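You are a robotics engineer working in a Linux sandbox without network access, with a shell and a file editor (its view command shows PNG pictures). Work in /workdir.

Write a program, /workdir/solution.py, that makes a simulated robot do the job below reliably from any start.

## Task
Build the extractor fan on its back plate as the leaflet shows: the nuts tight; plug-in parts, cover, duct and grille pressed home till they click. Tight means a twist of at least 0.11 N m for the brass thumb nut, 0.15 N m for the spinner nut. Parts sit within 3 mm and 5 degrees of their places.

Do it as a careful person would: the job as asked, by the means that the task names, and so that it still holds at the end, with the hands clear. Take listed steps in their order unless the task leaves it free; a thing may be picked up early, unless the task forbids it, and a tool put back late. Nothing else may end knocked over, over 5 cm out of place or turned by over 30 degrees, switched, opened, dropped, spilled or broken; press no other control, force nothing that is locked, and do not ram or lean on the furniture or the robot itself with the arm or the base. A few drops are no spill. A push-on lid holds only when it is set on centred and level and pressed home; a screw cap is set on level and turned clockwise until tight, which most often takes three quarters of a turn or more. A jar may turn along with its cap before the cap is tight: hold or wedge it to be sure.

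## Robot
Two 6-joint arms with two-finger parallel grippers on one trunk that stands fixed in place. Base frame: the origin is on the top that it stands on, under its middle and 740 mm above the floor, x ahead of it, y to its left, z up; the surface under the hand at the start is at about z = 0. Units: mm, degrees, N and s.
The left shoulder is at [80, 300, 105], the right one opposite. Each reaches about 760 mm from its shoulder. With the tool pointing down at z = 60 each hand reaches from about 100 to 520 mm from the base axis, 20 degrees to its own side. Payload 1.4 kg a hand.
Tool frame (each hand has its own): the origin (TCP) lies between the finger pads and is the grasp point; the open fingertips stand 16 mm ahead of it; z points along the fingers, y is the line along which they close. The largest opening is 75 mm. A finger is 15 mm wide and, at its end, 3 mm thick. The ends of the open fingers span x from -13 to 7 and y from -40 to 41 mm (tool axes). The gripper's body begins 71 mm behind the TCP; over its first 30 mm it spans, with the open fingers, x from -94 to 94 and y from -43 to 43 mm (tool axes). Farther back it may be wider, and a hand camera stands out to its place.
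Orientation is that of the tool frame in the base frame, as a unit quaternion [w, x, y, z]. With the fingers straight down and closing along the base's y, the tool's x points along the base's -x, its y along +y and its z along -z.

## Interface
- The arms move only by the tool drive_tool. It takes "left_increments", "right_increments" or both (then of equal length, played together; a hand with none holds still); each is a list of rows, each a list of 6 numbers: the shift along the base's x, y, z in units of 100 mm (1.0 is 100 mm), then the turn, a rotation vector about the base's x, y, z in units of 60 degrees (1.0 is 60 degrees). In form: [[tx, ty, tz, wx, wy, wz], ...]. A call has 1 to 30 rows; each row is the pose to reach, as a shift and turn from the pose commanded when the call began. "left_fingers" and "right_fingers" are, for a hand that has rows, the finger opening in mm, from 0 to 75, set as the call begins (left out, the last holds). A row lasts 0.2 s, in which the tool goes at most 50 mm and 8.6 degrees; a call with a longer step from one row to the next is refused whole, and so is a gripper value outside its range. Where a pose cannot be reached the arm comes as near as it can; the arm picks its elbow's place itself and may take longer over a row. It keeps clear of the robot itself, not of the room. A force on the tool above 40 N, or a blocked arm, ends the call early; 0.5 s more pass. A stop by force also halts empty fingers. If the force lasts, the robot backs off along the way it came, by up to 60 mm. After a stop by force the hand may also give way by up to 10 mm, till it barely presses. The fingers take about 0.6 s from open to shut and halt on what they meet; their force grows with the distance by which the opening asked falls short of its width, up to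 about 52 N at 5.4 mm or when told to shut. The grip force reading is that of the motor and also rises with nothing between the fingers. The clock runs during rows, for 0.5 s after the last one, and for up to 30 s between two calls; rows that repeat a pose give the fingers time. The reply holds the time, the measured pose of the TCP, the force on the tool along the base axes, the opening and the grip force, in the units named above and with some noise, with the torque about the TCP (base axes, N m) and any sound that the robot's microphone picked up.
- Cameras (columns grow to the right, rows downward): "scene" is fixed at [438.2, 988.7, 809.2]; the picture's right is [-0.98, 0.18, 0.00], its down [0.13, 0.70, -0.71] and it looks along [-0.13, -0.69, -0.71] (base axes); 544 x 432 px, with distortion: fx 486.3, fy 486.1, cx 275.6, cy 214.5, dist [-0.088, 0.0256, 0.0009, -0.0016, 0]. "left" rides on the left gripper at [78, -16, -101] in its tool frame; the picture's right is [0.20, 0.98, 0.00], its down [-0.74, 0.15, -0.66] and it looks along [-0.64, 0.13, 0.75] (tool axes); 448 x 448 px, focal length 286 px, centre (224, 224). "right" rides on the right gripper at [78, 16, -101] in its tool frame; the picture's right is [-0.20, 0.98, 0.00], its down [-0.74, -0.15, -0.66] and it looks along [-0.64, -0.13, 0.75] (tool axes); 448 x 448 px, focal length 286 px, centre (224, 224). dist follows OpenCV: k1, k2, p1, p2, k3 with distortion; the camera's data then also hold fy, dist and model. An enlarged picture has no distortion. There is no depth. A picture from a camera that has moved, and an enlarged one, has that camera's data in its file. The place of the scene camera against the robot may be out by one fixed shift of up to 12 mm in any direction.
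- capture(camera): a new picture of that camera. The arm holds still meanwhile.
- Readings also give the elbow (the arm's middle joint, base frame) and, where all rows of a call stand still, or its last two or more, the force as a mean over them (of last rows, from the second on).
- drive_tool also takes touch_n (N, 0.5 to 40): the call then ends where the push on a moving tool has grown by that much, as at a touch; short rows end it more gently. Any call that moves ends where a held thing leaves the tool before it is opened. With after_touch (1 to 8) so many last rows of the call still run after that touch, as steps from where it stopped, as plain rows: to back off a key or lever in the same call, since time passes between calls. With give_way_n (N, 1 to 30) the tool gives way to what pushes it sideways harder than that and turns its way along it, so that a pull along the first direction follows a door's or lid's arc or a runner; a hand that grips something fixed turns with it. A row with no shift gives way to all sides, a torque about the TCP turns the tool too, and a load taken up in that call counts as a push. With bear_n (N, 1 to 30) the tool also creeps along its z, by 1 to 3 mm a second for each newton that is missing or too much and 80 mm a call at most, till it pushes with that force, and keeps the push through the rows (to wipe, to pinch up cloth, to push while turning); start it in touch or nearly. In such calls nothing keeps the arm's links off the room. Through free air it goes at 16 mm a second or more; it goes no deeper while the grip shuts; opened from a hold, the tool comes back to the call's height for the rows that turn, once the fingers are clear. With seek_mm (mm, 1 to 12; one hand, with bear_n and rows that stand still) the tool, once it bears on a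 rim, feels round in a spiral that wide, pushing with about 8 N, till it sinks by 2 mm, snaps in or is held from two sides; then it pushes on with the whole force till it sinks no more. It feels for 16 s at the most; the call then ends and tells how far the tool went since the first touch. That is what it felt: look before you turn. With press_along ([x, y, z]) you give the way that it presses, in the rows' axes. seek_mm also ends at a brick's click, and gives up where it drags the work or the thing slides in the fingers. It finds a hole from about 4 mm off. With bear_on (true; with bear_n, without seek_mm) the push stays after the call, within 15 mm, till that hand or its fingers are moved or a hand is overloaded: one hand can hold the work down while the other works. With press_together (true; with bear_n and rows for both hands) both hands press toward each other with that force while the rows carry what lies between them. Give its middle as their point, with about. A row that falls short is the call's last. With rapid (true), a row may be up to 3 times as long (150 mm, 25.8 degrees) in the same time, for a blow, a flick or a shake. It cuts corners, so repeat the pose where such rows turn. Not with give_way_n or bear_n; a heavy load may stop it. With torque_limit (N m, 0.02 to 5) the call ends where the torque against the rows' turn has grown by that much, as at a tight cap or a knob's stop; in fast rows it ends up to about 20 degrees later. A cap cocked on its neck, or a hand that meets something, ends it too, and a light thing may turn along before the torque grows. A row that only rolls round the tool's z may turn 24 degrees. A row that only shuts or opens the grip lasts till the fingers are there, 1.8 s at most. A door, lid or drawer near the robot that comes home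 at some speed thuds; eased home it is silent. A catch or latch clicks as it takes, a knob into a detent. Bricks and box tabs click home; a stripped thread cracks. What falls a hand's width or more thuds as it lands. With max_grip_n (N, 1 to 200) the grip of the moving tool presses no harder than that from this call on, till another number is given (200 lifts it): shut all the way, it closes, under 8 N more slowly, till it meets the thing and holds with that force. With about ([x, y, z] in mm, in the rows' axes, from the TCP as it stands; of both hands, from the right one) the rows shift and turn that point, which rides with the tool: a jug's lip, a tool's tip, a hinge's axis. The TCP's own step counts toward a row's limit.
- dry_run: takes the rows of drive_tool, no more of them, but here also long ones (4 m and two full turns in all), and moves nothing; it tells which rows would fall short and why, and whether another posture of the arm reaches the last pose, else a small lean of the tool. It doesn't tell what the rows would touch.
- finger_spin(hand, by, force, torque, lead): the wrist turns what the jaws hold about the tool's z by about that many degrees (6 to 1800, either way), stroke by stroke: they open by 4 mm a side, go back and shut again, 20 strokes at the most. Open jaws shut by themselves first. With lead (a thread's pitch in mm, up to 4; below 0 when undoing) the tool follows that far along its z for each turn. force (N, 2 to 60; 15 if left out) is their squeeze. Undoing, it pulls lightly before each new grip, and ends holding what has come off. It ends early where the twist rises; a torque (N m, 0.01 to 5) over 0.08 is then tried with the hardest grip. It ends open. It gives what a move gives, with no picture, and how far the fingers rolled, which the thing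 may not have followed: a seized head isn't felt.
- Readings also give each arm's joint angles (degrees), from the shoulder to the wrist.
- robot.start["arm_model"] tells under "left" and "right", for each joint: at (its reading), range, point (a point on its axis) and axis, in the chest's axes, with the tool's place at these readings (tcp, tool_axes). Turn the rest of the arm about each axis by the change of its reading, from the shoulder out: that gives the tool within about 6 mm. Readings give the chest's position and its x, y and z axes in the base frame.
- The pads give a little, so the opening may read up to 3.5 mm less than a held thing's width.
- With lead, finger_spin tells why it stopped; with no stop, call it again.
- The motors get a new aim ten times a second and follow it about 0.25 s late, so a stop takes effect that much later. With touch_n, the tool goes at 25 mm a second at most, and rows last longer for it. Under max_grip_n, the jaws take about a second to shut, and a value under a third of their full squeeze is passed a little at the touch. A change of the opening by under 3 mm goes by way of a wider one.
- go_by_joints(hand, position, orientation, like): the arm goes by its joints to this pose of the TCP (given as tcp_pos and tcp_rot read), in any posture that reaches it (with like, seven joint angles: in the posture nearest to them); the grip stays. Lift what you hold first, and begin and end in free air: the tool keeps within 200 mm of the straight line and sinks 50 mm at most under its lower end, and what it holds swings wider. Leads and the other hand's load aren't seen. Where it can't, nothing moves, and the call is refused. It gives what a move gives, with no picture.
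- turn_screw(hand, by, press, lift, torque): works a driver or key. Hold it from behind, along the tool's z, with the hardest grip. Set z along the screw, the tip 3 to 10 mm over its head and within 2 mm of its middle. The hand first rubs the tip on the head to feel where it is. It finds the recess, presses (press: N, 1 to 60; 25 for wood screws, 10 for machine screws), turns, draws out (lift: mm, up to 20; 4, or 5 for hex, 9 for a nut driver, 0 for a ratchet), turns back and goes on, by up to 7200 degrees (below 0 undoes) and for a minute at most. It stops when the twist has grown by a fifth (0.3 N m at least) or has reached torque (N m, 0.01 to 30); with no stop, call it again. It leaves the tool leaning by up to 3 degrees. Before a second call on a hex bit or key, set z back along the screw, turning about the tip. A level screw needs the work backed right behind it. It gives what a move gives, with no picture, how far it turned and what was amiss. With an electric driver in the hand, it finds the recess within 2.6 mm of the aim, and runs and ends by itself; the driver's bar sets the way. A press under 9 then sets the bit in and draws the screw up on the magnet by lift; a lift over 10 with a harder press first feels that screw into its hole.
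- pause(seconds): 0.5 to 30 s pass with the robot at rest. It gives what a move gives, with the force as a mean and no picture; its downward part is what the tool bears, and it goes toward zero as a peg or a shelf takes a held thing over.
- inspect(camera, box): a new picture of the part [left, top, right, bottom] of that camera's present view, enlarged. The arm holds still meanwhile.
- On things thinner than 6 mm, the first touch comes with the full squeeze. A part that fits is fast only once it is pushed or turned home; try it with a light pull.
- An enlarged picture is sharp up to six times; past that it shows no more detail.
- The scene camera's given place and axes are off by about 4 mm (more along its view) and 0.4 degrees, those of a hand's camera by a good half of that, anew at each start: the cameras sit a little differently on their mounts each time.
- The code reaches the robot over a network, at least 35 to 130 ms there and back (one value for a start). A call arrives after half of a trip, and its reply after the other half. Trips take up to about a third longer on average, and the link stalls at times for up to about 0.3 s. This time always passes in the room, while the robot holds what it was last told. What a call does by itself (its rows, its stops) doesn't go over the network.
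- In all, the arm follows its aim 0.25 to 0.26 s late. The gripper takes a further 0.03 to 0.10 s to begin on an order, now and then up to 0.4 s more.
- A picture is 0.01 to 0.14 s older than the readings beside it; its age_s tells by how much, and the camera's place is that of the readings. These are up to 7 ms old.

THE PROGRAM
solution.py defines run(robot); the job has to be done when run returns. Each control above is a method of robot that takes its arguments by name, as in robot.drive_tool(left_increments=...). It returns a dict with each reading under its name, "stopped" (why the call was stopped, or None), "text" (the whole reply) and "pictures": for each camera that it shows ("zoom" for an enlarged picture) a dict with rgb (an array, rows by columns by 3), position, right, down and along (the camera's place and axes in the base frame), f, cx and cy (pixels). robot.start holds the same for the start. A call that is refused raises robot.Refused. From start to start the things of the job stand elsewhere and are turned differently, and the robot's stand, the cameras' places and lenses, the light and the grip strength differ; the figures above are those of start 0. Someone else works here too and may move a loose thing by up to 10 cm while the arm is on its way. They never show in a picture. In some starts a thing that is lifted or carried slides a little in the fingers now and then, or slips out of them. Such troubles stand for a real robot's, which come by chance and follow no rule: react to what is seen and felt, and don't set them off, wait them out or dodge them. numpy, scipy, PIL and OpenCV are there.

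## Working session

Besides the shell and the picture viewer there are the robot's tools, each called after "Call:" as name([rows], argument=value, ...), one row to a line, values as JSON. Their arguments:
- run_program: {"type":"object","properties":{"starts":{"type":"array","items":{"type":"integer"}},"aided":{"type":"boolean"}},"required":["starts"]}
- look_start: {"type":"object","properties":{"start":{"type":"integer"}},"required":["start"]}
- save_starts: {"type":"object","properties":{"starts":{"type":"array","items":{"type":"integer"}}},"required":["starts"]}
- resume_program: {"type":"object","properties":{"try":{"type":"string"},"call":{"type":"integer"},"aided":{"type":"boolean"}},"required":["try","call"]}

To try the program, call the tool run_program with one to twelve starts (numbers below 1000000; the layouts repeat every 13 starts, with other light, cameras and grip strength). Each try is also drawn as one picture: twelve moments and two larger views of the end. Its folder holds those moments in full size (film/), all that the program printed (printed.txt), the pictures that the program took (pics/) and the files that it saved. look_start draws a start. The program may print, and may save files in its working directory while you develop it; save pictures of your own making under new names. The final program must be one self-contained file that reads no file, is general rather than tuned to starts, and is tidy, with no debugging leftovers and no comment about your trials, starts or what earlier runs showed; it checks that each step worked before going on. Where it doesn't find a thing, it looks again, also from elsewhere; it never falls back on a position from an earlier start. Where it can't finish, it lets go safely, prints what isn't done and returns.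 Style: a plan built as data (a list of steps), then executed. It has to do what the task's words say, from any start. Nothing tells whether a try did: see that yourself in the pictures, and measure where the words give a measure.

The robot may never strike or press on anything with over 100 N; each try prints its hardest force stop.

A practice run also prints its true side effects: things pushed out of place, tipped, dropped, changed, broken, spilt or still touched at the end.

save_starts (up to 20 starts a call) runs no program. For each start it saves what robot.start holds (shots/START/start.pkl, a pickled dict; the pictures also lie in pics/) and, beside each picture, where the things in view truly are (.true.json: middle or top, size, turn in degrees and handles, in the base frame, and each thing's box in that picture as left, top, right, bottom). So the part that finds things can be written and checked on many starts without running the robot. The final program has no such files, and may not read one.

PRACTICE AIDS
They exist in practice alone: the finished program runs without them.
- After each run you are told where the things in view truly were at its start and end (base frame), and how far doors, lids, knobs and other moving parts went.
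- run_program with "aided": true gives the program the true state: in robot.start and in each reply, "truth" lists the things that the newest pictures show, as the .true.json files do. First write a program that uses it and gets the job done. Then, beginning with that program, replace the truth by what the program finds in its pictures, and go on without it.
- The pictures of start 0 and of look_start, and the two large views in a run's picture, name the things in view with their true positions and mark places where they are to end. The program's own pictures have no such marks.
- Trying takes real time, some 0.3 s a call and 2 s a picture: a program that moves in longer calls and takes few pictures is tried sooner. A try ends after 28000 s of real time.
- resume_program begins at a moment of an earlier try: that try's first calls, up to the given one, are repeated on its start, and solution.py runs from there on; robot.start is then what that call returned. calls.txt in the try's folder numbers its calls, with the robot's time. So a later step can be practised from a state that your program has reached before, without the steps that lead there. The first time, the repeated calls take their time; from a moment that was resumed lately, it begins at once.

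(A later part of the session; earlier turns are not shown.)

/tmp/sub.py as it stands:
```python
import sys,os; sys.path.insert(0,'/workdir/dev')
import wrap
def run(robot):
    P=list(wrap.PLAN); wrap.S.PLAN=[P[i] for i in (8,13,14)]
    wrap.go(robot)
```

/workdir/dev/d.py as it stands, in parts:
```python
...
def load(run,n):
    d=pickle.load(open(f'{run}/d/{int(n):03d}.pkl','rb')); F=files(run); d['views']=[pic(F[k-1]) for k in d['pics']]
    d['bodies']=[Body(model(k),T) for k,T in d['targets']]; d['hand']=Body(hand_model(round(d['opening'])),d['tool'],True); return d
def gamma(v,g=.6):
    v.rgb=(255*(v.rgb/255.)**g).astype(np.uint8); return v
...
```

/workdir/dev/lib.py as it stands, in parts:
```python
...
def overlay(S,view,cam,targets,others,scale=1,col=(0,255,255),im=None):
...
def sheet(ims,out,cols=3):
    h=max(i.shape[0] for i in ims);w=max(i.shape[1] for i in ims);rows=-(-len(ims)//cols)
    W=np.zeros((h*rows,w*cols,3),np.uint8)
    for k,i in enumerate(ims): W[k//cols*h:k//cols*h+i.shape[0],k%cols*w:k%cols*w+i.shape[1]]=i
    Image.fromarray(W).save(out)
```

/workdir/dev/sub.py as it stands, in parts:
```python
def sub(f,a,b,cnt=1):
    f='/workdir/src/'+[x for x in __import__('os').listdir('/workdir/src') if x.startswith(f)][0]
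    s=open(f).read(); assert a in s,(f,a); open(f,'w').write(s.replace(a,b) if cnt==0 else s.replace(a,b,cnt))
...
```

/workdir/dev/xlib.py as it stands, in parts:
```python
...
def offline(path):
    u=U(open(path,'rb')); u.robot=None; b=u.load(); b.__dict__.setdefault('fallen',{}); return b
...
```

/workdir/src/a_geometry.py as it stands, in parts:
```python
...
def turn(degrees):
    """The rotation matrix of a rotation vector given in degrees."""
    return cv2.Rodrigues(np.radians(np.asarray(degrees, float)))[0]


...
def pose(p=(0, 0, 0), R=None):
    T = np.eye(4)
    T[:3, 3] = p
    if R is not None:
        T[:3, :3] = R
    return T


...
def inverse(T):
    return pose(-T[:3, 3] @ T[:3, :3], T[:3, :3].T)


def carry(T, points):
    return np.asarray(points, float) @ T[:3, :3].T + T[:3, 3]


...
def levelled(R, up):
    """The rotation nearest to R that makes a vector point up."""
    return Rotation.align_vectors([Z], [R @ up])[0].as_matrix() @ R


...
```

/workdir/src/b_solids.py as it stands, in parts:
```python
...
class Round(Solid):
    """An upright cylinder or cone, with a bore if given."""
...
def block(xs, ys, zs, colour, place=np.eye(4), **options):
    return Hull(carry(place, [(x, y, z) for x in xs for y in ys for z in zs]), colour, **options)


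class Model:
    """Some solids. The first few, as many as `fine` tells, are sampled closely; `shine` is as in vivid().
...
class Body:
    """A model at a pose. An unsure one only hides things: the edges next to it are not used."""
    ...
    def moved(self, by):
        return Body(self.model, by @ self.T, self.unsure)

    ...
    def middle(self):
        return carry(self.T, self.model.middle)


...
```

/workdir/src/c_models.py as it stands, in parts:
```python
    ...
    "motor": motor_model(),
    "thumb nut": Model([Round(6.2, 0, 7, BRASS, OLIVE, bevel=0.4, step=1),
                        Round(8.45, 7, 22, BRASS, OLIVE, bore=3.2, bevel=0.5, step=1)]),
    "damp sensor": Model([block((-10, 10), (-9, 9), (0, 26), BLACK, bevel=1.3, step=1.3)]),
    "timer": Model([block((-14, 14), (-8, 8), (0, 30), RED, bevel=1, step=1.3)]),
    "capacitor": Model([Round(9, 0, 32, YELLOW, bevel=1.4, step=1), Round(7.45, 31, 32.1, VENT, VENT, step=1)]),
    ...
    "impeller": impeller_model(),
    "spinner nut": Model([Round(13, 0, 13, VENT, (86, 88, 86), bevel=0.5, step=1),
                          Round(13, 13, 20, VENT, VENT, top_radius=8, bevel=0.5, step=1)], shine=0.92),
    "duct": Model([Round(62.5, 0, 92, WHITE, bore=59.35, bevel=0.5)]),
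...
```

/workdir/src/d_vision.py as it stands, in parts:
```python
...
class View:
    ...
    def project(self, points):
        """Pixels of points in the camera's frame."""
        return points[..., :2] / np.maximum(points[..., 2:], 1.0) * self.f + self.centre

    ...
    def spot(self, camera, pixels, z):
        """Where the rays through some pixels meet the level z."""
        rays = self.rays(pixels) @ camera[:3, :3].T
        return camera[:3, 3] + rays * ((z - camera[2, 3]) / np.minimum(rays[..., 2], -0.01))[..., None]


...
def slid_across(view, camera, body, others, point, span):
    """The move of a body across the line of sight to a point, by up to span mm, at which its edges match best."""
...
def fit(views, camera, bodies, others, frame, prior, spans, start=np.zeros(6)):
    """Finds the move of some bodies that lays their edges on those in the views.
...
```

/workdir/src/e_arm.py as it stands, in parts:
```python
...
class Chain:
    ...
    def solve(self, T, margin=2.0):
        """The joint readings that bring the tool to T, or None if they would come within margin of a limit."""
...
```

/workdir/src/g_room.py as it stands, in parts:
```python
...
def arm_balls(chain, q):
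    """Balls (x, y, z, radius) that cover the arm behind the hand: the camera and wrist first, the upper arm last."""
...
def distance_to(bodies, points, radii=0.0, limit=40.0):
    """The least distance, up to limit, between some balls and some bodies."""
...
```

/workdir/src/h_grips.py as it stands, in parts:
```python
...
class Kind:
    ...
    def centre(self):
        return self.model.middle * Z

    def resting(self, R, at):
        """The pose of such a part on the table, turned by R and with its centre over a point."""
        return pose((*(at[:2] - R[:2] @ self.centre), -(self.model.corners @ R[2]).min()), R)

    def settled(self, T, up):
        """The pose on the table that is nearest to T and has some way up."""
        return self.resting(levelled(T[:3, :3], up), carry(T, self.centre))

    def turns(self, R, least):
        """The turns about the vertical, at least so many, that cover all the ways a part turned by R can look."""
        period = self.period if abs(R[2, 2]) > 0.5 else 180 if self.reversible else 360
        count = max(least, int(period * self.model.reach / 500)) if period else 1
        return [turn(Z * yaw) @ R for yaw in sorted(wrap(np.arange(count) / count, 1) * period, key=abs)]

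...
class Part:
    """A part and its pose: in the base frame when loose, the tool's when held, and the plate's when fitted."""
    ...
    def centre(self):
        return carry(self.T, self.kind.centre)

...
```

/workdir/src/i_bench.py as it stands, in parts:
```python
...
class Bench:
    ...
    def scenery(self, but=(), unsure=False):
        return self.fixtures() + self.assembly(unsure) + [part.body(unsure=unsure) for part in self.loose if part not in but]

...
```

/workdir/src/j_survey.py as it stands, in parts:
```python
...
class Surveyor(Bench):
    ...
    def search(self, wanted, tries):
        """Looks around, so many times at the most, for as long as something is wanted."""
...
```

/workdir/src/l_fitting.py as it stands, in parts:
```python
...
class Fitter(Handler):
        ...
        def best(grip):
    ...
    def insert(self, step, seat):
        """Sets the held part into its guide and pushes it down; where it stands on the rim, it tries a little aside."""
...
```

```bash
cd /workdir; sed -n 175,225p src/d_vision.py; cat > dev/hyp.py <<'E'
"""python dev/hyp.py RUN n...: all resting hypotheses for loose dumps"""
from xlib import *
import d as D
def hyps(d,span=14):
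    kind=KINDS[d['targets'][0][0]]; view=d['views'][-1]; camera=d['cam']; part=Part(kind,d['targets'][0][1])
    others=[d['hand']]; pixel=view.project(carry(inverse(camera),part.centre)); out=[]
    for rest in [np.eye(3)]+[turn(f) for f in kind.falls]:
        for R in kind.turns(rest,6):
            height=Part(kind,kind.resting(R,Z)).centre[2]
            body=Body(kind.model,kind.resting(R,view.spot(camera,pixel,height)))
            body=body.moved(slid_across(view,camera,body,others,body.middle,span))
            spin=6 if kind.period or abs(R[2,2])<.5 else .01
            r=fit([view],camera,[body],others,pose(body.middle),[5,5,3,.3,.3,spin],[3,2,1.2,.8])
            seen=Part(kind,r.move@body.T); out.append((r.match,r.count,seen.centre[2]-height,seen))
    return out
if __name__=='__main__':
    ims=[]
    for n in sys.argv[1:]:
        if not n.isdigit(): run='/workdir/runs/'+n; continue
        d=D.load(run,n); H=hyps(d); best={}
        for h in H:
            k=tuple(h[3].up.round())
            if k not in best or h[0]>best[k][0]: best[k]=h
        print(n,*['%s m %.2f n %d rise %.1f |'%(np.array(k,int),*h[:3]) for k,h in best.items()])
        if '-' : ims.append(cv2.resize(lib.overlay(S,D.gamma(d['views'][-1]),d['cam'],[H[0][3].body()],[d['hand']],1),(448,448)))
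    lib.sheet(ims,'/tmp/d.png',min(len(ims),4 if len(ims)>6 else 3))
E
python dev/hyp.py 048_start45 92 93 94 97 98 99 048_start40 137 138 139 140 141; grep -h "loose spinner" runs/04[3-8]*/log.txt | cut -c1-100 | head -40
```

```text
    move: np.ndarray
    match: float
    count: int
    spread: np.ndarray

    def convinces(self, caution):
        """Whether the match is better than chance would give with so many edge points."""
        return self.match > POOR + caution / np.sqrt(self.count + 1)


def fit(views, camera, bodies, others, frame, prior, spans, start=np.zeros(6)):
    """Finds the move of some bodies that lays their edges on those in the views.

    The move is sought, from `start` on, as a twist of `frame` whose parts have the standard deviations `prior`;
    spans are the widths of the search (mm), round by round.
    """
    state, prior = start, np.asarray(prior, float)
    result = Fit(np.eye(4), 0.0, 0, prior)
    for span in spans:
        move = frame @ twist(state) @ inverse(frame)
        moved, found = [body.moved(move) for body in bodies], []
        for view, body in product(views, moved):
            edges = expected_edges(view, camera, body, [other for other in moved if other is not body] + others)
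            if len(edges.points):
                scale = view.f / np.median(norm(edges.points - camera[:3, 3]))
                reach = np.clip(span * scale, 2.5, 40)
                own = carry(inverse(move @ frame), edges.points)
                found.append((view, own, *trace(edges, camera, reach), edges.weight, reach, max(0.5, 0.12 * scale)))
        count = sum(len(f[1]) for f in found)
        if count < 12:
            return result
        weight, clear = (np.concatenate([f[k] for f in found]) for k in (5, 4))
        reach, noise = (np.concatenate([np.full(len(f[1]), f[k]) for f in found]) for k in (6, 7))

        def misses(s):
            T = inverse(camera) @ frame @ twist(s)
            return np.concatenate([((view.project(carry(T, own)) - seen) * normal).sum(1)
                                   for view, own, seen, normal, *_ in found])

        for shrink in (1.0, 0.6, 0.35, 0.25):
            miss = misses(state)
            J = np.stack([(misses(state + 0.01 * d) - miss) / 0.01 for d in np.eye(6)], 1)
            width = np.maximum(reach * shrink, 1.5 * noise)
            trust = weight * clear / (1 + (miss / width) ** 2) ** 2 / (4 * noise ** 2)
            H = J.T @ (J * trust[:, None]) + np.diag(prior ** -2)
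            state = state - np.linalg.solve(H, J.T @ (trust * miss) + state / prior ** 2)
        match = weight @ (clear * (abs(misses(state)) < 2.5 * noise)) / weight.sum()
        result = Fit(frame @ twist(state) @ inverse(frame), match, count, np.sqrt(np.diag(np.linalg.inv(H))))
    return result
92 [0 0 1] m 0.62 n 75 rise -1.1 | [0 1 0] m 0.72 n 46 rise -7.3 | [ 0  0 -1] m 0.53 n 81 rise -5.9 |
93 [0 0 1] m 0.67 n 57 rise 0.8 | [0 1 0] m 0.49 n 71 rise -3.7 | [ 0  0 -1] m 0.84 n 76 rise -6.9 |
94 [0 0 1] m 0.88 n 67 rise 3.8 | [0 1 0] m 0.43 n 37 rise 0.1 | [ 0  0 -1] m 0.94 n 64 rise -6.2 |
97 [0 0 1] m 0.39 n 79 rise 1.8 | [0 1 0] m 0.84 n 69 rise -0.5 | [ 0  0 -1] m 0.23 n 53 rise -4.7 |
98 [0 0 1] m 0.29 n 79 rise 2.5 | [0 1 0] m 0.53 n 51 rise -0.5 | [ 0  0 -1] m 0.11 n 83 rise 3.5 |
99 [0 0 1] m 0.61 n 75 rise 3.5 | [0 1 0] m 0.81 n 77 rise -1.3 | [ 0  0 -1] m 0.35 n 76 rise 0.8 |
137 [0 0 1] m 0.65 n 59 rise -2.7 | [0 1 0] m 0.86 n 43 rise -8.3 | [ 0  0 -1] m 0.68 n 80 rise -6.5 |
138 [0 0 1] m 0.86 n 55 rise -0.8 | [0 1 0] m 0.50 n 69 rise -4.6 | [ 0  0 -1] m 0.96 n 76 rise -8.3 |
139 [0 0 1] m 0.94 n 61 rise 2.4 | [0 1 0] m 0.53 n 34 rise 0.2 | [ 0  0 -1] m 0.92 n 59 rise -7.8 |
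140 [0 0 1] m 1.00 n 60 rise 3.1 | [0 1 0] m 0.49 n 37 rise 0.1 | [ 0  0 -1] m 0.89 n 57 rise -6.8 |
141 [0 0 1] m 0.67 n 60 rise -2.2 | [0 1 0] m 0.89 n 43 rise -8.2 | [ 0  0 -1] m 0.63 n 81 rise -6.2 |
 1549    loose spinner nut m 0.85 54 moved [-1.2 -0.4  1.5  0.   0.   0.2] d097
 1592    loose spinner nut m 0.64 73 moved [-1.5 -3.4 -1.8  0.   0.  -0.3] d099
  165    loose spinner nut m 0.38 73 moved [-3.5  1.5 -1.3  0.   0.   1.4] d001
 1667    loose spinner nut m 0.37 74 moved [-1.2 -0.5 -1.   0.   0.   0.1] d084
 1675    loose spinner nut m 0.41 72 moved [ 1.1  1.6  2.   0.   0.  -0.6] d085
 1678    loose spinner nut m 0.50 67 moved [-0.6 -0.6 -0.7  0.   0.   0.2] d086
 1682    loose spinner nut m 0.29 56 moved [-1.3  1.   0.3  0.   0.  -0.1] d087
 1705    loose spinner nut m 0.48 46 moved [-3.3  1.6 -1.6  0.   0.  -0.1] d088
 1709    loose spinner nut m 0.40 72 moved [-0.1 -0.9 -1.2  0.   0.  -5.3] d089
 1718    loose spinner nut m 0.29 75 moved [-2.6 -1.6 -1.5  0.   0.  -0.2] d090
 1728    loose spinner nut m 0.42 70 moved [-0.8 -0.7 -0.9  0.   0.  -0.4] d091
 1734    loose spinner nut m 0.29 74 moved [ 0.6 -1.5 -1.2  0.   0.   0.1] d092
 1750    loose spinner nut m 0.43 75 moved [-2.4  2.6 -1.3  0.   0.   0.2] d093
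 1763    loose spinner nut m 0.37 73 moved [-5.  -0.6  0.1  0.   0.   0.1] d094
 1619    loose spinner nut m 0.77 73 moved [ 2.6 -2.6 -1.4  0.   0.   0. ] d084
 1508    loose spinner nut m 0.77 73 moved [-0.7  1.2 -0.7  0.   0.   0. ] d095
 1554    loose spinner nut m 0.73 75 moved [-0.4 -5.2 -1.2  0.   0.  -0.1] d098
 1468    loose spinner nut m 0.59 75 moved [-1.2 -0.8 -0.8  0.   0.  -0.3] d079
 1841    loose spinner nut m 0.58 75 moved [-1.  -0.5 -0.9  0.   0.  -0.2] d106
 1398    loose spinner nut m 0.81 75 moved [ 2.   0.6 -1.4  0.   0.   0. ] d074
 1512    loose spinner nut m 0.76 75 moved [ 2.   0.4 -0.9  0.   0.   0.2] d084
 1297    loose spinner nut m 0.78 74 moved [ 1.6  0.9 -1.1  0.   0.  -0.2] d079
 1764    loose spinner nut m 0.86 48 moved [-1.9  0.7  0.4  0.   0.   0. ] d083
 1406    loose spinner nut m 0.80 54 moved [-1.5  0.1  2.5  0.   0.  -0.3] d075
 1454    loose spinner nut m 0.61 73 moved [-1.  -1.4 -1.7  0.   0.  -0.3] d078
 2014    loose spinner nut m 0.65 58 moved [ 0.6 -1.1  0.   0.   0.   0. ] rise -1.8 up [0. 0. 1.] d
 2056    loose spinner nut m 0.88 43 moved [-4.5 -0.1 13.  78.7 49.9 45.2] rise -8.4 up [0. 1. 0.] d
 2067    loose spinner nut m 0.96 76 moved [  2.6  -2.1   7.   80.5  47.8 -47.8] rise -8.5 up [ 0.  
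 2082    loose spinner nut m 0.92 59 moved [-1.6  0.9  0.   0.   0.   0. ] rise -7.9 up [ 0.  0. -1.
 2118    loose spinner nut m 1.00 60 moved [   0.4    0.1  -20.  -180.     0.     0. ] rise 3.1 up [
 2129    loose spinner nut m 0.81 45 moved [-2.2  1.  13.  80.8 47.  47. ] rise -7.7 up [0. 1. 0.] d
 1550    loose spinner nut m 0.78 74 moved [3.  0.8 0.  0.  0.  0. ] rise -1.5 up [0. 0. 1.] d084
 1578    loose spinner nut m 0.75 75 moved [ 1.6 -1.7  0.   0.   0.   0. ] rise -1.4 up [0. 0. 1.] d
 1590    loose spinner nut m 0.68 75 moved [-0.3  1.6  0.   0.   0.   0. ] rise -1.0 up [0. 0. 1.] d
 1625    loose spinner nut m 0.72 46 moved [-4.3  2.1 13.  83.5 44.3 53.3] rise -7.2 up [0. 1. 0.] d
 1634    loose spinner nut m 0.86 76 moved [  3.3  -1.9   7.   80.2  48.5 -48.5] rise -7.1 up [ 0.  
 1648    loose spinner nut m 0.94 64 moved [-0.9  2.   0.   0.   0.   0. ] rise -6.2 up [ 0.  0. -1.
 1706    loose spinner nut m 0.90 69 moved [  1.8  -9.    0.    0.    0.  173.3] rise -0.5 up [0. 1.
 1722    loose spinner nut m 0.56 35 moved [ 5.1 13.2  0.   0.   0.  98.8] rise -0.8 up [0. 1. 0.] d
 1733    loose spinner nut m 0.80 78 moved [  -1.6   -1.9   13.     6.9 -126.3 -126.5] rise -1.2 up 
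```

```bash
cd /workdir; python - <<'E'
import json
for t in json.load(open('shots/0/pics/000_scene.true.json'))['things']: print(t['name'],t.get('size'))
E
sed -n 1,75p src/b_solids.py; python dev/d.py 048_start45 92 93 99 048_start40 137 141 138 -r
```

```text
motor grommet [16.0, 16.0, 10.0]
motor grommet [16.0, 16.0, 10.0]
motor grommet [16.0, 16.0, 10.0]
fan motor [94.0, 84.0, 78.0]
impeller [107.0, 104.0, 30.0]
brass thumb nut [17.0, 17.0, 22.0]
brass thumb nut [17.0, 17.0, 22.0]
brass thumb nut [17.0, 17.0, 22.0]
spinner nut [26.0, 26.0, 20.0]
motor capacitor [18.0, 18.0, 32.0]
timer module [28.0, 16.0, 30.0]
damp sensor [20.0, 18.0, 26.0]
wiring cover [44.0, 126.0, 42.0]
fan duct [125.0, 125.0, 92.0]
fan grille [125.0, 125.0, 24.0]
fan leaflet [420.0, 193.0, 265.0]


# ---------------------------------------------------------------------------------------------- solids

def tone(rgb):
    """Colours on a log scale, where light, exposure and colour cast drop out of differences."""
    return np.log(np.asarray(rgb, np.float32) + 8.0)


class Solid:
    """A piece of a model: `edges` holds points on its edges, their directions and the two faces' normals."""

    def __init__(self, colour, side, bevel, edges, corners, traced):
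        self.tones = np.array([tone(colour), tone(np.multiply(colour, 0.72) if side is None else side)])
        self.bevel, self.edges, self.corners, self.traced = bevel, edges, corners, traced

    def outline(self, eye):
        return self.edges


class Hull(Solid):
    """The convex hull of some points."""

    def __init__(self, points, colour, side=None, bevel=0.0, step=2.5, traced=True):
        points = np.asarray(points, float)
        hull = ConvexHull(points)
        _, first = np.unique(hull.equations.round(6) + 0.0, axis=0, return_index=True)
        self.planes = hull.equations[first]
        found = {}
        for i, triangle in enumerate(hull.simplices):
            for k, j in enumerate(hull.neighbors[i]):
                normals = hull.equations[[i, j], :3]
                if normals[0] @ normals[1] < 0.999:
                    found[tuple(sorted(np.delete(triangle, k)))] = normals
        rows = []
        for (i, j), normals in sorted(found.items()):
            a, b = points[i], points[j]
            n = int((norm(b - a) - 2 * bevel) / step + 0.37)
            rows += [[a + (b - a) * (k + 1) / (n + 1), unit(b - a), *normals] for k in range(n)]
        super().__init__(colour, side, bevel, np.array(rows).reshape(-1, 4, 3), points, traced)

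    def hit(self, eye, rays):
        """How far along each ray the solid begins, and the upward part of its normal there."""
        slope = rays @ self.planes[:, :3].T
        t = -(self.planes[:, :3] @ eye + self.planes[:, 3]) / np.where(abs(slope) < 1e-9, 1e-9, slope)
        entries = np.where(slope <= -1e-9, t, -np.inf)
        face = entries.argmax(1)
        near, far = entries.max(1), np.where(slope > -1e-9, t, np.inf).min(1)
        return np.where((near < far) & (near > 0), near, np.inf), self.planes[face, :3]

    def distance(self, points):
        return (points @ self.planes[:, :3].T + self.planes[:, 3]).max(-1)


class Round(Solid):
    """An upright cylinder or cone, with a bore if given."""

    def __init__(self, radius, z0, z1, colour, side=None, at=(0, 0), top_radius=None, bore=0.0, bevel=0.0,
                 step=1.5, traced=True):
        self.at, self.z0, self.z1, self.bore, self.step = np.array([*at, 0.0]), z0, z1, bore, step
        self.radius = radius
        self.flare = 0.0 if top_radius is None else (top_radius - radius) / (z1 - z0)
        out = heading(np.linspace(0, 360, int(np.clip(6.3 * radius / step, 16, 90)), endpoint=False))
        wall = unit(out - self.flare * Z)
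        rims = [(self.radius_at(z0), z0, -Z, wall), (self.radius_at(z1), z1, Z, wall)]
        if bore:
            rims += [(bore, z0, -Z, -out), (bore, z1, Z, -out)]
        edges = np.concatenate([np.stack([self.at + r * out + z * Z, np.cross(Z, out), 0 * out + face, other], 1)
                                for r, z, face, other in rims])
        super().__init__(colour, side, bevel, edges, edges[::2, 0], traced)

    def radius_at(self, z):
        return self.radius + self.flare * (z - self.z0)

    def outline(self, eye):
```

```bash
cd /workdir; cat > /tmp/opt.py <<'E'
import sys; sys.path.insert(0,'/workdir/dev')
from xlib import *
import d as D, glob, re
data=[]
for lg in sorted(glob.glob('/workdir/runs/04[48]*/log.txt')):
    run=os.path.dirname(lg)
    if 'start39' in run: continue
    for l in open(lg):
        if 'loose spinner' in l:
            n=int(re.search(r'd(\d+)\s*$',l).group(1)); d=D.load(run,n); T=d['targets'][0][1]
            lying='048_start45' in run and n in (97,98,99)
            k=KINDS['spinner nut']; c=Part(k,T).centre; v=d['views'][-1]; cam=d['cam']; px=v.project(carry(inverse(cam),c))
            T=k.settled(T,T[2,:3].round()) if lying else k.resting(np.eye(3),v.spot(cam,px,10))
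            data.append((v,cam,d['hand'],T,lying))
print(len(data))
def score(model,verbose=False):
    ms=[];rs=[]
    for v,cam,hand,T,lying in data:
        body=Body(model,T); body=body.moved(slid_across(v,cam,body,[hand],body.middle,5))
        r=fit([v],cam,[body],[hand],pose(body.middle),[5,5,3,.3,.3,6 if lying else .01],[3,2,1.2,.8]); ms.append(r.match); rs.append(carry(r.move@body.T,(0,0,10))[2]-carry(T,(0,0,10))[2])
    if verbose: print(np.round(ms,2),np.round(rs,1))
    return np.mean(ms),np.mean(rs),np.std(rs)
def mk(R=13,h=13,R2=13,top=8,b1=.5,b2=.5,bore=0,H=20): return Model([Round(R,0,h,VENT,(86,88,86),bevel=b1,step=1,bore=bore),Round(R2,h,H,VENT,VENT,top_radius=top,bevel=b2,step=1)],shine=.92)
if __name__=='__main__':
    p=dict(R=13,h=13,R2=13,top=8,b1=.5,b2=.5,H=20); st=dict(R=.2,h=.7,R2=.3,top=.7,b1=.3,b2=.5,H=.3); best=score(mk(**p),1)[0]; print(best)
    for it in range(4):
        for k in p:
            for s in(1,-1):
                while True:
                    q=dict(p); q[k]=round(q[k]+s*st[k],2)
                    if q[k]<0 or q['H']>20.4 or q['H']<19.6 or q['R']>13.3: break
                    m=score(mk(**q))[0]
                    if m>best+.003: best,p=m,q
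                    else: break
        print(p,best,flush=True)
    print(score(mk(**p),1))
E
timeout 550 python /tmp/opt.py
```

```text
26
[0.74 0.77 0.72 0.59 0.59 0.81 0.75 0.78 0.86 0.79 0.65 0.63 0.92 0.86 0.94 1.   0.62 0.76 0.74 0.72 0.62 0.68 0.88 0.83 0.57 0.84] [-1.5 -0.7 -1.3 -0.8 -0.8 -1.4 -0.8 -1.1  0.8  2.5 -1.6 -1.9  0.9 -0.8  2.4  3.1 -2.2 -1.5 -1.5 -1.  -1.   0.7  3.8 -0.5 -0.9 -1.3]
0.7563306052464314
{'R': 12.0, 'h': 13.7, 'R2': 13, 'top': 8, 'b1': 0.5, 'b2': 0.5, 'H': 19.7} 0.8890720972259198
{'R': 12.0, 'h': 13.7, 'R2': 13, 'top': 8, 'b1': 1.1, 'b2': 0.5, 'H': 19.7} 0.8985001829904982
{'R': 12.2, 'h': 13.7, 'R2': 13, 'top': 8, 'b1': 1.1, 'b2': 0.5, 'H': 19.7} 0.9032369212006353
{'R': 12.2, 'h': 13.7, 'R2': 13, 'top': 8, 'b1': 1.1, 'b2': 0.5, 'H': 19.7} 0.9032369212006353
[0.96 1.   0.95 0.76 0.74 0.99 0.98 0.99 0.99 0.92 0.8  0.83 0.95 0.96 0.98 0.94 0.95 0.98 0.97 0.89 0.82 0.85 0.9  0.77 0.7  0.9 ] [2.6 3.4 3.  3.  3.1 2.6 3.  2.9 1.8 4.6 2.4 2.2 1.8 1.4 1.9 2.1 2.1 2.6 2.7 2.8 2.8 2.7 2.7 2.5 1.  3.1]
(np.float64(0.9032369212006353), np.float64(2.57970558936421), np.float64(0.6866715502045307))
```

View /tmp/d.png

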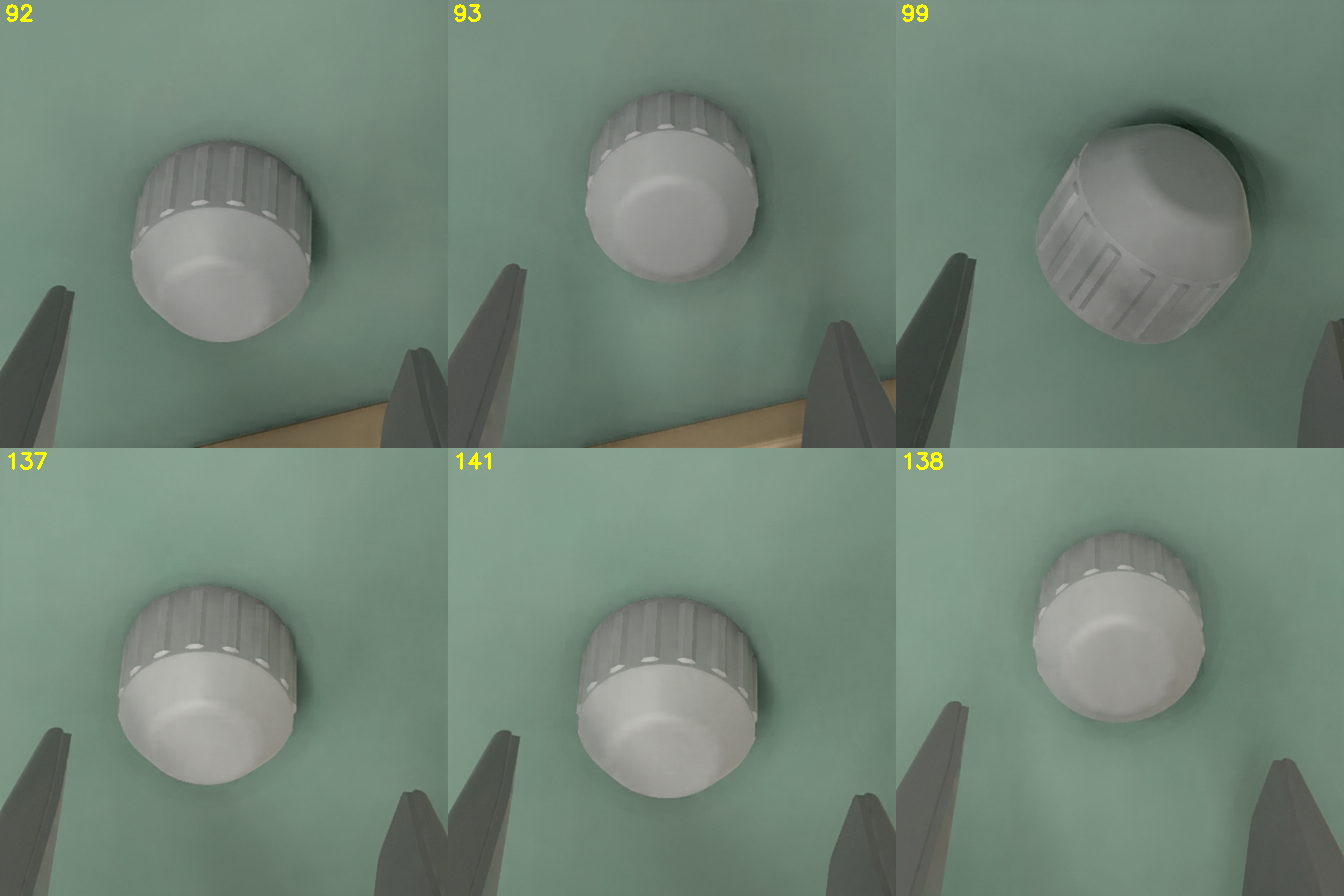

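```bash
cd /workdir; cat > /tmp/opt2.py <<'E'
exec(open('/tmp/opt.py').read().split("if __name__")[0])
def mk(R=12.5,Rt=12.9,h=14,R2=13,top=8.2,b1=1.,b2=.5,H=20): return Model([Round(R,0,h,VENT,(86,88,86),top_radius=Rt,bevel=b1,step=1),Round(R2,h,H,VENT,VENT,top_radius=top,bevel=b2,step=1)],shine=.92)
def val(p):
    m,r,s=score(mk(**p)); return m-.03*r*r-.05*s
p=dict(R=12.5,Rt=12.9,h=14,R2=13,top=8.2,b1=1.,b2=.5,H=20); st=dict(R=.15,Rt=.15,h=.5,R2=.15,top=.4,b1=.4,b2=.5); best=val(p); print(best,score(mk(**p),1))
for it in range(4):
    for k in st:
        for s in(1,-1):
            while True:
                q=dict(p); q[k]=round(q[k]+s*st[k],2)
                if q[k]<0: break
                m=val(q)
                if m>best+.003: best,p=m,q
                else: break
    print(p,best,flush=True)
print(score(mk(**p),1))
E
timeout 550 python /tmp/opt2.py; grep -h "   loose" runs/048*/log.txt | awk '{k=$3; for(i=1;i<=NF;i++) if($i=="rise"){n[k]++; s[k]+=$(i+1); q[k]+=$(i+1)^2} else if($i=="m"){m[k]+=$(i+1)}} END{for(k in n) printf "%s n %d rise %.1f sd %.1f m %.2f\n",k,n[k],s[k]/n[k],sqrt(q[k]/n[k]-(s[k]/n[k])^2),m[k]/n[k]}'
```

```text
26
[0.96 0.96 0.95 0.74 0.76 0.97 0.96 0.96 0.97 0.9  0.75 0.81 0.95 0.91 0.94 0.96 0.96 0.95 0.94 0.85 0.79 0.79 0.9  0.89 0.3  0.9 ] [ 0.2  1.   0.6  0.7  0.8  0.3  0.6  0.5 -0.6  2.7  0.1 -0.3 -0.6 -0.7  1.9  2.2 -0.4  0.4  0.3  0.5  0.4  0.8  3.3  0.4 -1.1  0.8]
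0.8138615398278385 (np.float64(0.8739530421274111), np.float64(0.5720906194787527), np.float64(1.005457439854103))
{'R': 12.5, 'Rt': 13.05, 'h': 14, 'R2': 13.3, 'top': 8.2, 'b1': 1.4, 'b2': 0.5, 'H': 20} 0.8736839561020823
{'R': 12.65, 'Rt': 13.05, 'h': 14, 'R2': 13.3, 'top': 8.2, 'b1': 1.4, 'b2': 0.5, 'H': 20} 0.8791441340145985
{'R': 12.65, 'Rt': 13.05, 'h': 14, 'R2': 13.3, 'top': 8.2, 'b1': 1.4, 'b2': 0.5, 'H': 20} 0.8791441340145985
{'R': 12.65, 'Rt': 13.05, 'h': 14, 'R2': 13.3, 'top': 8.2, 'b1': 1.4, 'b2': 0.5, 'H': 20} 0.8791441340145985
[0.97 1.   0.95 0.77 0.75 1.   0.99 0.99 0.99 0.94 0.82 0.82 0.95 0.97 1.   1.   0.93 0.98 0.96 0.9  0.82 0.85 1.   0.89 0.65 0.91] [ 0.   0.6  0.1  0.3  0.3 -0.   0.4  0.3 -0.9  0.9 -0.3 -0.7 -1.1 -2.4 -0.6 -0.2 -0.7 -0.1 -0.1 -0.   0.1 -0.8  0.2  0.2  1.3  0.8]
(np.float64(0.9158578289065833), np.float64(-0.08734769843275278), np.float64(0.7296961255867963))
capacitor n 15 rise -1.1 sd 1.1 m 0.95
damp n 11 rise -2.0 sd 1.9 m 0.97
grille n 6 rise -1.0 sd 0.6 m 0.82
spinner n 15 rise -3.9 sd 3.7 m 0.81
motor n 8 rise -1.0 sd 0.9 m 0.63
duct n 8 rise -1.6 sd 1.3 m 0.91
timer n 7 rise -2.9 sd 0.6 m 0.97
thumb n 8 rise 1.3 sd 2.0 m 0.69
impeller n 6 rise -1.4 sd 1.2 m 0.92
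cover n 11 rise -0.8 sd 1.5 m 0.96
grommet n 19 rise -0.0 sd 0.9 m 0.99
```

```bash
cd /workdir; cat > dev/optm.py <<'E'
import sys; sys.path.insert(0,'/workdir/dev')
from xlib import *
import d as D, glob, re
def gather(name,pattern='04[48]*',limit=30):
    data=[]; k=KINDS[name]
    for lg in sorted(glob.glob(f'/workdir/runs/{pattern}/log.txt')):
        run=os.path.dirname(lg)
        if 'start39' in run: continue
        for l in open(lg):
            if 'loose '+name in l and re.search(r'd(\d+)\s*$',l) and float(re.search(r' m (\S+)',l).group(1))>.45:
                data.append((run,int(re.search(r'd(\d+)\s*$',l).group(1))))
    out=[]
    for run,n in data[::len(data)//limit+1]:
        d=D.load(run,n); T=d['targets'][0][1]; c=Part(k,T).centre; v=d['views'][-1]; cam=d['cam']; px=v.project(carry(inverse(cam),c))
        R=levelled(T[:3,:3],T[2,:3].round()); h=Part(k,k.resting(R,Z)).centre[2]
        out.append((v,cam,d['hand'],k.resting(R,v.spot(cam,px,h)),k))
    return out
def score(data,model,verbose=False):
    ms=[];rs=[]
    for v,cam,hand,T,k in data:
        body=Body(model,T); body=body.moved(slid_across(v,cam,body,[hand],body.middle,5))
        r=fit([v],cam,[body],[hand],pose(body.middle),[5,5,3,.3,.3,6 if k.period or abs(T[2,2])<.5 else .01],[3,2,1.2,.8]); ms.append(r.match); rs.append(carry(r.move@body.T,k.centre)[2]-carry(T,k.centre)[2])
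    if verbose: print(np.round(ms,2),np.round(rs,1))
    return np.mean(ms),np.mean(rs),np.std(rs)
def optimise(name,mk,p,st,target=-.3):
    data=gather(name); print(name,len(data),np.round(score(data,MODELS[name]),2))
    def val(p):
        m,r,s=score(data,mk(**p)); return m-.02*(r-target)**2-.05*s
    best=val(p)
    for it in range(3):
        was=best
        for k in st:
            for s in(1,-1):
                while True:
                    q=dict(p); q[k]=round(q[k]+s*st[k],2)
                    if q[k]<0: break
                    m=val(q)
                    if m>best+.004: best,p=m,q
                    else: break
        if best==was: break
    print(p,np.round(score(data,mk(**p),1),2),flush=True)
E
cat > /tmp/o1.py <<'E'
import sys; sys.path.insert(0,'/workdir/dev')
from optm import *
optimise('thumb nut',lambda r,h,R,bore,b1,b2,H:Model([Round(r,0,h,BRASS,OLIVE,bevel=b1,step=1),Round(R,h,H,BRASS,OLIVE,bore=bore,bevel=b2,step=1)]),dict(r=6.2,h=7,R=8.45,bore=3.2,b1=.4,b2=.5,H=22),dict(r=.2,h=.6,R=.12,bore=.2,b1=.3,b2=.3))
E
cat > /tmp/o2.py <<'E'
import sys; sys.path.insert(0,'/workdir/dev')
from optm import *
optimise('timer',lambda x,y,H,b:Model([block((-x,x),(-y,y),(0,H),RED,bevel=b,step=1.3)]),dict(x=14,y=8,H=30,b=1),dict(b=.3,x=.12,y=.12,H=.2))
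optimise('damp sensor',lambda x,y,H,b:Model([block((-x,x),(-y,y),(0,H),BLACK,bevel=b,step=1.3)]),dict(x=10,y=9,H=26,b=1.3),dict(b=.3,x=.12,y=.12,H=.2))
E
(timeout 550 python /tmp/o1.py > /tmp/o1.txt 2>&1 &) ; timeout 550 python /tmp/o2.py; sleep 20; cat /tmp/o1.txt
```

```text
timer 18 [ 0.97 -2.12  0.94]
[0.98 0.99 0.94 0.97 0.98 0.97 0.96 0.91 0.95 0.97 0.98 0.98 1.   0.94 0.98 0.98 0.97 0.97] [-1.4 -0.6 -0.2 -0.6 -0.3  0.7  0.1  0.2  1.2  0.  -1.7 -1.5 -1.4 -0.7 -1.7 -1.4 -0.9 -0.8]
{'x': 14, 'y': 8, 'H': 30, 'b': 1.6} [ 0.97 -0.59  0.81]
damp sensor 28 [ 0.97 -1.54  1.81]
[1.   0.97 0.94 0.99 0.95 0.99 0.98 0.98 0.9  0.91 1.   0.86 0.95 1.   0.99 0.99 0.93 0.99 0.97 0.98 1.   0.94 0.96 0.88 0.95 0.95 0.94 0.99] [-2.7  0.   2.  -0.3  1.4 -0.5  0.  -0.   3.3  3.1  0.2 -4.2  1.8  0.4 -0.7 -1.3  0.8 -1.4 -1.2 -1.6 -3.2  0.6  0.  -1.9  0.9  1.   0.9  0.6]
{'x': 9.88, 'y': 9, 'H': 26, 'b': 1.6} [ 0.96 -0.07  1.69]
thumb nut 23 [0.75 1.32 1.85]
[0.82 0.68 0.81 0.96 0.84 0.78 0.98 0.81 0.77 0.81 0.84 0.95 0.98 0.89 0.78 0.65 0.87 0.84 0.79 0.77 0.9  0.75 0.47] [-0.4 -0.9 -0.2 -1.5 -1.4 -0.3 -0.8 -1.4 -0.3 -0.7 -0.1 -3.1 -0.7 -0.7 -0.3  2.4 -0.9 -1.7 -1.3 -0.9 -1.7 -1.1  6.6]
{'r': 6.8, 'h': 8.2, 'R': 8.57, 'bore': 3.2, 'b1': 0.7, 'b2': 0.5, 'H': 22} [ 0.81 -0.5   1.79]
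```

```bash
cd /workdir; cat dev/sub.py; python - <<'E'
import sys; sys.path.insert(0,'/workdir/dev')
from sub import *
sub('c','''Model([Round(13, 0, 13, VENT, (86, 88, 86), bevel=0.5, step=1),
                          Round(13, 13, 20, VENT, VENT, top_radius=8, bevel=0.5, step=1)], shine=0.92)''','''Model([Round(12.6, 0, 14, VENT, (86, 88, 86), top_radius=13.05, bevel=1.4, step=1),
                          Round(13.3, 14, 20, VENT, VENT, top_radius=8.2, bevel=0.5, step=1)], shine=0.92)''')
sub('c','BLACK, bevel=1.3, step=1.3','BLACK, bevel=1.6, step=1.3')
sub('c','RED, bevel=1, step=1.3','RED, bevel=1.6, step=1.3')
sub('c','''Round(6.2, 0, 7, BRASS, OLIVE, bevel=0.4, step=1),
                        Round(8.45, 7, 22,''','''Round(6.7, 0, 8, BRASS, OLIVE, bevel=0.7, step=1),
                        Round(8.55, 8, 22,''')
E
cat > /tmp/t2.py <<'E'
import sys; sys.path.insert(0,'/workdir/dev')
from xlib import *
import d as D
b=offline('runs/048_start40/s11.state'); a=b.left
d=D.load('/workdir/runs/048_start40',139); T=d['tool']@pose((0,0,25))
q=a.chain.solve(T); print(q,T[:3,3])
balls=arm_balls(a.chain,q); print(balls.round())
for body in b.scenery():
    print(body.middle.round(),[round(distance_to([body],x[None,:3],x[3],200)) for x in balls])
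E
python /tmp/t2.py; grep -h "leant" runs/04*/log.txt | cut -c1-150 | awk '{print FILENAME,$0}' | head; grep -c leant runs/0[34]*/log.txt | grep -v ":0"
```

```text
def sub(f,a,b,cnt=1):
    f='/workdir/src/'+[x for x in __import__('os').listdir('/workdir/src') if x.startswith(f)][0]
    s=open(f).read(); assert a in s,(f,a); open(f,'w').write(s.replace(a,b) if cnt==0 else s.replace(a,b,cnt))
def cut(f,a,b,new=''):
    """Replaces from the start of a up to (not including) b; b=None: to the end."""
    f='/workdir/src/'+[x for x in __import__('os').listdir('/workdir/src') if x.startswith(f)][0]
    s=open(f).read(); i=s.index(a); j=len(s) if b is None else s.index(b,i+1); open(f,'w').write(s[:i]+new+s[j:]); return s[i:j]
[ 59.23  32.2   97.1   71.21 109.51 -39.02] [277.3  112.77  25.7 ]
[[265. 132. 162.  22.]
 [259.  99. 153.  16.]
 [253.  70. 140.  16.]
 [258.  15. 106.  48.]
 [253.  -8. 146.  42.]
 [267. -34. 214.  42.]
 [244.   5. 236.  36.]
 [221.  43. 258.  36.]
 [197.  82. 281.  36.]
 [174. 121. 303.  42.]
 [151. 159. 326.  50.]
 [137. 184. 281.  42.]
 [123. 209. 237.  38.]
 [109. 234. 192.  38.]
 [ 95. 259. 148.  42.]]
[-44.   0. 240.] [200, 200, 198, 162, 163, 179, 160, 153, 142, 151, 132, 121, 145, 170, 186]
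[ 60. 300.  70.] [144, 159, 172, 184, 200, 200, 200, 200, 167, 148, 143, 102, 59, 14, -34]
[  60. -300.   70.] [200, 200, 200, 200, 193, 193, 200, 200, 200, 200, 200, 200, 200, 200, 200]
[720. 278. 132.] [200, 200, 200, 200, 200, 200, 200, 200, 200, 200, 200, 200, 200, 200, 200]
[380. 295.  22.] [115, 123, 134, 130, 174, 200, 200, 200, 200, 200, 200, 200, 200, 198, 181]
[424. 320.  23.] [200, 200, 200, 200, 200, 200, 200, 200, 200, 200, 200, 200, 200, 200, 200]
[358. 358.  23.] [200, 200, 200, 200, 200, 200, 200, 200, 200, 200, 200, 200, 200, 200, 200]
[358. 282.  23.] [192, 200, 200, 200, 200, 200, 200, 200, 200, 200, 200, 200, 200, 200, 200]
[374. 331.  59.] [154, 189, 200, 200, 200, 200, 200, 200, 200, 200, 200, 200, 200, 200, 196]
[424. 320.  42.] [200, 200, 200, 200, 200, 200, 200, 200, 200, 200, 200, 200, 200, 200, 200]
[340. 224.  31.] [136, 158, 174, 173, 200, 200, 200, 200, 200, 200, 200, 200, 200, 200, 200]
[380. 224.  33.] [152, 175, 190, 185, 200, 200, 200, 200, 200, 200, 200, 200, 200, 200, 200]
[420. 224.  34.] [180, 200, 200, 200, 200, 200, 200, 200, 200, 200, 200, 200, 200, 200, 200]
[380. 224.  39.] [112, 135, 151, 153, 194, 200, 200, 200, 200, 200, 200, 200, 200, 200, 197]
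[380. 321.  71.] [163, 196, 200, 200, 200, 200, 200, 200, 200, 200, 200, 200, 200, 198, 184]
[178. 558.  12.] [200, 200, 200, 200, 200, 200, 200, 200, 200, 200, 200, 200, 200, 200, 200]
[140. 278.  11.] [200, 200, 200, 200, 200, 200, 200, 200, 200, 200, 200, 200, 185, 137, 89]
[365. 491.  11.] [200, 200, 200, 200, 200, 200, 200, 200, 200, 200, 200, 200, 200, 200, 200]
[159.  37.  10.] [166, 149, 128, 75, 112, 182, 193, 200, 200, 200, 200, 200, 200, 200, 200]
[ 263. -142.   46.] [200, 172, 141, 48, 48, 88, 131, 172, 200, 200, 200, 200, 200, 200, 200]
-  1098       reply right w 10.1 [ 491.3 -289.   168.6] F [4.6, 0.1, 3.0] | stopped in row 27 (right hand): the arm was blocked (forearm on something ou
-  2086       reply left w 41.9 [279.5 104.8  22.1] F [-0.8, -0.1, 2.3] | None | ['the left forearm leant on something, up to 10 N']
-  2088       reply left w 41.9 [280.  107.4  23.5] F [-2.3, 4.3, -0.1] | None | ['the left forearm leant on something, up to 7 N']
-  2089       reply left w 41.9 [283.4 105.8  21.6] F [0.0, 0.4, 1.1] | None | ['the left forearm leant on something, up to 8 N']
-  2090       reply left w 41.9 [284.2 104.5  19.1] F [1.5, -0.8, 1.5] | None | ['the left forearm leant on something, up to 9 N']
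-  2091       reply left w 41.9 [282.6 107.7  18.1] F [-0.4, 1.0, 1.8] | None | ['the left forearm leant on something, up to 6 N']
-  2092       reply left w 41.9 [282.6 107.6  18.2] F [2.0, -1.6, 1.9] | None | ['the left forearm leant on something, up to 7 N']
-  2093       reply left w 41.9 [282.9 107.7  18.4] F [1.7, -1.2, 2.2] | None | ['the left forearm leant on something, up to 7 N']
-  2094       reply left w 41.9 [283.1 108.1  18.3] F [1.0, -0.3, 2.7] | None | ['the left forearm leant on something, up to 8 N']
-  2095       reply left w 41.9 [283.6 108.6  18.5] F [0.0, -0.5, 1.7] | None | ['the left forearm leant on something, up to 9 N']
runs/044_start38/log.txt:1
runs/048_start40/log.txt:10
```

```bash
cd /workdir; grep -n "duct" runs/048_start40/log.txt | cut -c1-200 | head -20; grep -n "put at" runs/048_start40/log.txt | cut -c1-160; sed -n 1,58p src/e_arm.py; sed -n 76,100p src/c_models.py
```

```text
17:  177     notice pic 2 + timer(348,134|0.82) thumb nut(387,433|0.54) thumb nut(372,493|0.46) duct(458,531|0.32) -
24:  206 SURVEY 12 looks 10 sightings; plate [379.7 320.2] -89.7 leaflet (array([719.7, 278.3]), np.float64(-91.7)) capa(487,-123|0.69) cove(656,-25|0.58) damp(159,-56|0.77) duct(460,531|0.85) gril(17
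51:  291   pick left duct [460. 531.] tilt 0 skew 0
52:  298    loose duct m 0.92 183 moved [-1.4 -0.4  0.   0.   0.   0. ] rise -0.5 up [0. 0. 1.] d009
56:  317   put_down left duct
526: 2129 STEP 13 duct
527: 2129   pick left duct [ 263. -142.] tilt -15 skew 0
528: 2137    loose duct m 0.93 160 moved [ 3.9 -2.5  0.   0.   0.   0. ] rise -3.5 up [0. 0. 1.] d142
533: 2164 DROPPED duct [266.  -65.9 202.7] [([299.0, -227.0, 46.0], 153.0, 0)]
534: 2170 TROUBLE Trouble('the duct has slipped out of the fingers') ['install', 'approach', 'travel', 'check_move', 'check_hold']
535: 2170 PRINT Trying again: the duct has slipped out of the fingers.
536: 2170 STEP 13 duct
552: 2272     notice pic 291 + duct(301,-228|0.84) -
553: 2279   pick left duct [ 301. -228.] tilt -31 skew 0
554: 2288    loose duct m 0.90 134 moved [-0.4 -1.2  0.   0.   0.   0. ] rise -3.4 up [0. 0. 1.] d144
561: 2322   put_down left duct
565: 2346 STEP 13 duct
566: 2346   pick left duct [220. -63.] tilt -8 skew 0
567: 2351    loose duct m 0.94 166 moved [0. 1. 0. 0. 0. 0.] rise -3.0 up [0. 0. 1.] d147
581: 2406 PRINT Fitted: duct
60:  342    put at [ 262. -140.] up [0. 0. 1.] [([261.0, -140.0, 46.0], 163.0, 0)]
233: 1123    put at [258.  79.] up [0. 0. 1.] [([255.0, 86.0, 15.0], 31.0, 0)]
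257: 1216    put at [281.  20.] up [0. 0. 1.] [([280.0, 21.0, 16.0], -21.0, 0)]
293: 1414    put at [261.  19.] up [0. 0. 1.] [([255.0, 14.0, 16.0], -105.0, 0)]
325: 1576    put at [302.  39.] up [0. 0. 1.] [([300.0, 40.0, 21.0], 31.0, 0)]
423: 1834    put at [300.  40.] up [0. 0. 1.] [([300.0, 43.0, 21.0], 45.0, 0)]
564: 2346    put at [220. -63.] up [0. 0. 1.] [([220.0, -60.0, 46.0], 138.0, 0)]


# ---------------------------------------------------------------------------------------------- arms

LIMITS = np.array([[-148, 173], [-88, 118], [20, 175], [-88, 88], [2, 178], [-118, 118]], float)
UPPER_ARM, FOREARM, FOREARM_ANGLE, WRIST_DROP = 264.0, np.hypot(245, 60), np.degrees(np.arctan2(245, 60)), 74.0
WRIST_TO_TCP = np.array([44.0, 0.0, 166.26])
PARKED = np.array([-10.0, -12, 105, 80, 90, 0])
WIDE_F, WIDE_SIZE = 286.0, 448
MOUNTS = {"left": twist([78.18, -16.14, -99.42, -34.37, -27.98, 74.69]),
          "right": twist([78.18, 16.12, -99.92, -29.53, -36.18, 96.82])}

# Friction leaves each joint this far short of its aim. A pulse, a one-row jerk of the aim, moves it by
# PULSE_GAIN times what the pulse has beyond PULSE_START (backward, forward).
FRICTION = np.array([0.45, 1.1, 0.75, 0.7, 0.65, 0.5])
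STIFFNESS = np.array([80, 80, 80, 10, 10, 10]) * 1000 * np.radians(1)  # N mm for a degree of lag
PULSE_START = np.array([[0.65, 0.65], [2.2, 2.0], [1.55, 1.07], [1.1, 1.1], [1.0, 1.0], [0.9, 0.9]])
PULSE_GAIN = np.array([0.3, 0.55, 0.55, 0.36, 0.38, 0.38])

# What readings leave out: the joints' offsets, the sag of joints 2 to 5 under weight, the shift and lean of the
# arm's foot, and a twist of the camera's mount.
FLAW_MEAN = np.r_[0, 0, 0, 0, 0, 0, 0.45, 1.0, 2.4, 4.5, 0, 0, 0, 0, -0.7, 0, 0, 0, 0, 0, 0]
FLAW_SPREAD = np.r_[0.4, 0.5, 0.7, 3, 1, 2, 0.15, 0.4, 1.2, 2, 15, 5, 3, 0.8, 0.8, 2, 2, 2, 0.15, 0.15, 0.15]


def upright(degrees):
    """The direction in the arm's plane, as (outward, upward), that leans by so much from the vertical."""
    a = np.radians(degrees)
    return np.array([np.sin(a), np.cos(a)])


def room_of(q):
    """How far each joint is from its limits; a nearly straight elbow has little reach to give."""
    return np.minimum((q - LIMITS[:, 0]) / (1, 1, 5, 1, 1, 1), LIMITS[:, 1] - q)


def legal(q):
    return np.clip(q, LIMITS[:, 0] + 0.3, LIMITS[:, 1] - 0.3)


class Chain:
    """The geometry of one arm with its flaws: where the hand truly is at given readings of the joints."""

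    def __init__(self, name, flaws=0 * FLAW_MEAN):
        self.name, self.flaws = name, flaws
        self.side = 1 if name == "left" else -1
        self.foot = twist(np.r_[flaws[10:15], 0] + (60, 300 * self.side, 0, 0, 0, 0))
        self.base = self.foot[:3, 3]
        self.mount = MOUNTS[name] @ twist(flaws[15:])

    def bones(self, q):
        """Shoulder, elbow, wrist joint and wrist middle in the arm's plane, and the hand's turn against that plane."""
        pitch = q[1] + q[2] + q[3] - 180
        points = np.cumsum([(20, 105), UPPER_ARM * upright(q[1]), FOREARM * upright(q[1] + q[2] - 90 + FOREARM_ANGLE),
                            -WRIST_DROP * upright(pitch)], 0)
        return points, turn(Y * pitch) @ turn(X * self.side * (q[4] - 90)) @ turn(Z * self.side * q[5]) @ DOWN

    def slack(self, q):
                      WHITE, WHITE, step=6), block((-210, 210), (-94, 96.5), (0, 3), WHITE, step=6)])
MAST = Model([Round(48, 0, 40, GREY), Round(36, 40, 110, BLACK),
              Hull([(x + dx, dy, z) for x, z in ((0, 100), (-110, 480)) for dx in (-26, 26) for dy in (-26, 26)], BLACK)])
ARM_FOOT = Model([block((-40, 40), (-102, 102), (0, 6), BLACK), Round(44, 6, 70, BLACK), Round(55, 70, 140, BLACK)])

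# Sections through a finger, in the tool's frame: z, the x of its back, and its thickness.
FINGER = ((16, -5.5, 2.0), (0, -19.5, 4.8), (-12, -28, 7), (-48, -54, 22))
TIP = FINGER[0][0]


def finger_solids(opening):
    return [Hull([(x, sign * (opening / 2 + y), z) for z, back, thick in pair
                  for x in (back, 7) for y in (0, thick)], BLACK, BLACK, bevel=0.5, step=1.5)
            for pair in zip(FINGER, FINGER[1:]) for sign in (-1, 1)]


@lru_cache(None)
def hand_model(opening):
    wide = opening / 2 + 25
    return Model(finger_solids(opening)
                 + [block((-60, 7), (sign * opening / 2, sign * wide), (-62, -48), BLACK, traced=False) for sign in (-1, 1)]
                 + [block((-94, -5), (-max(wide, 43), max(wide, 43)), (-101, -52), BLACK, traced=False)], fine=4)
```

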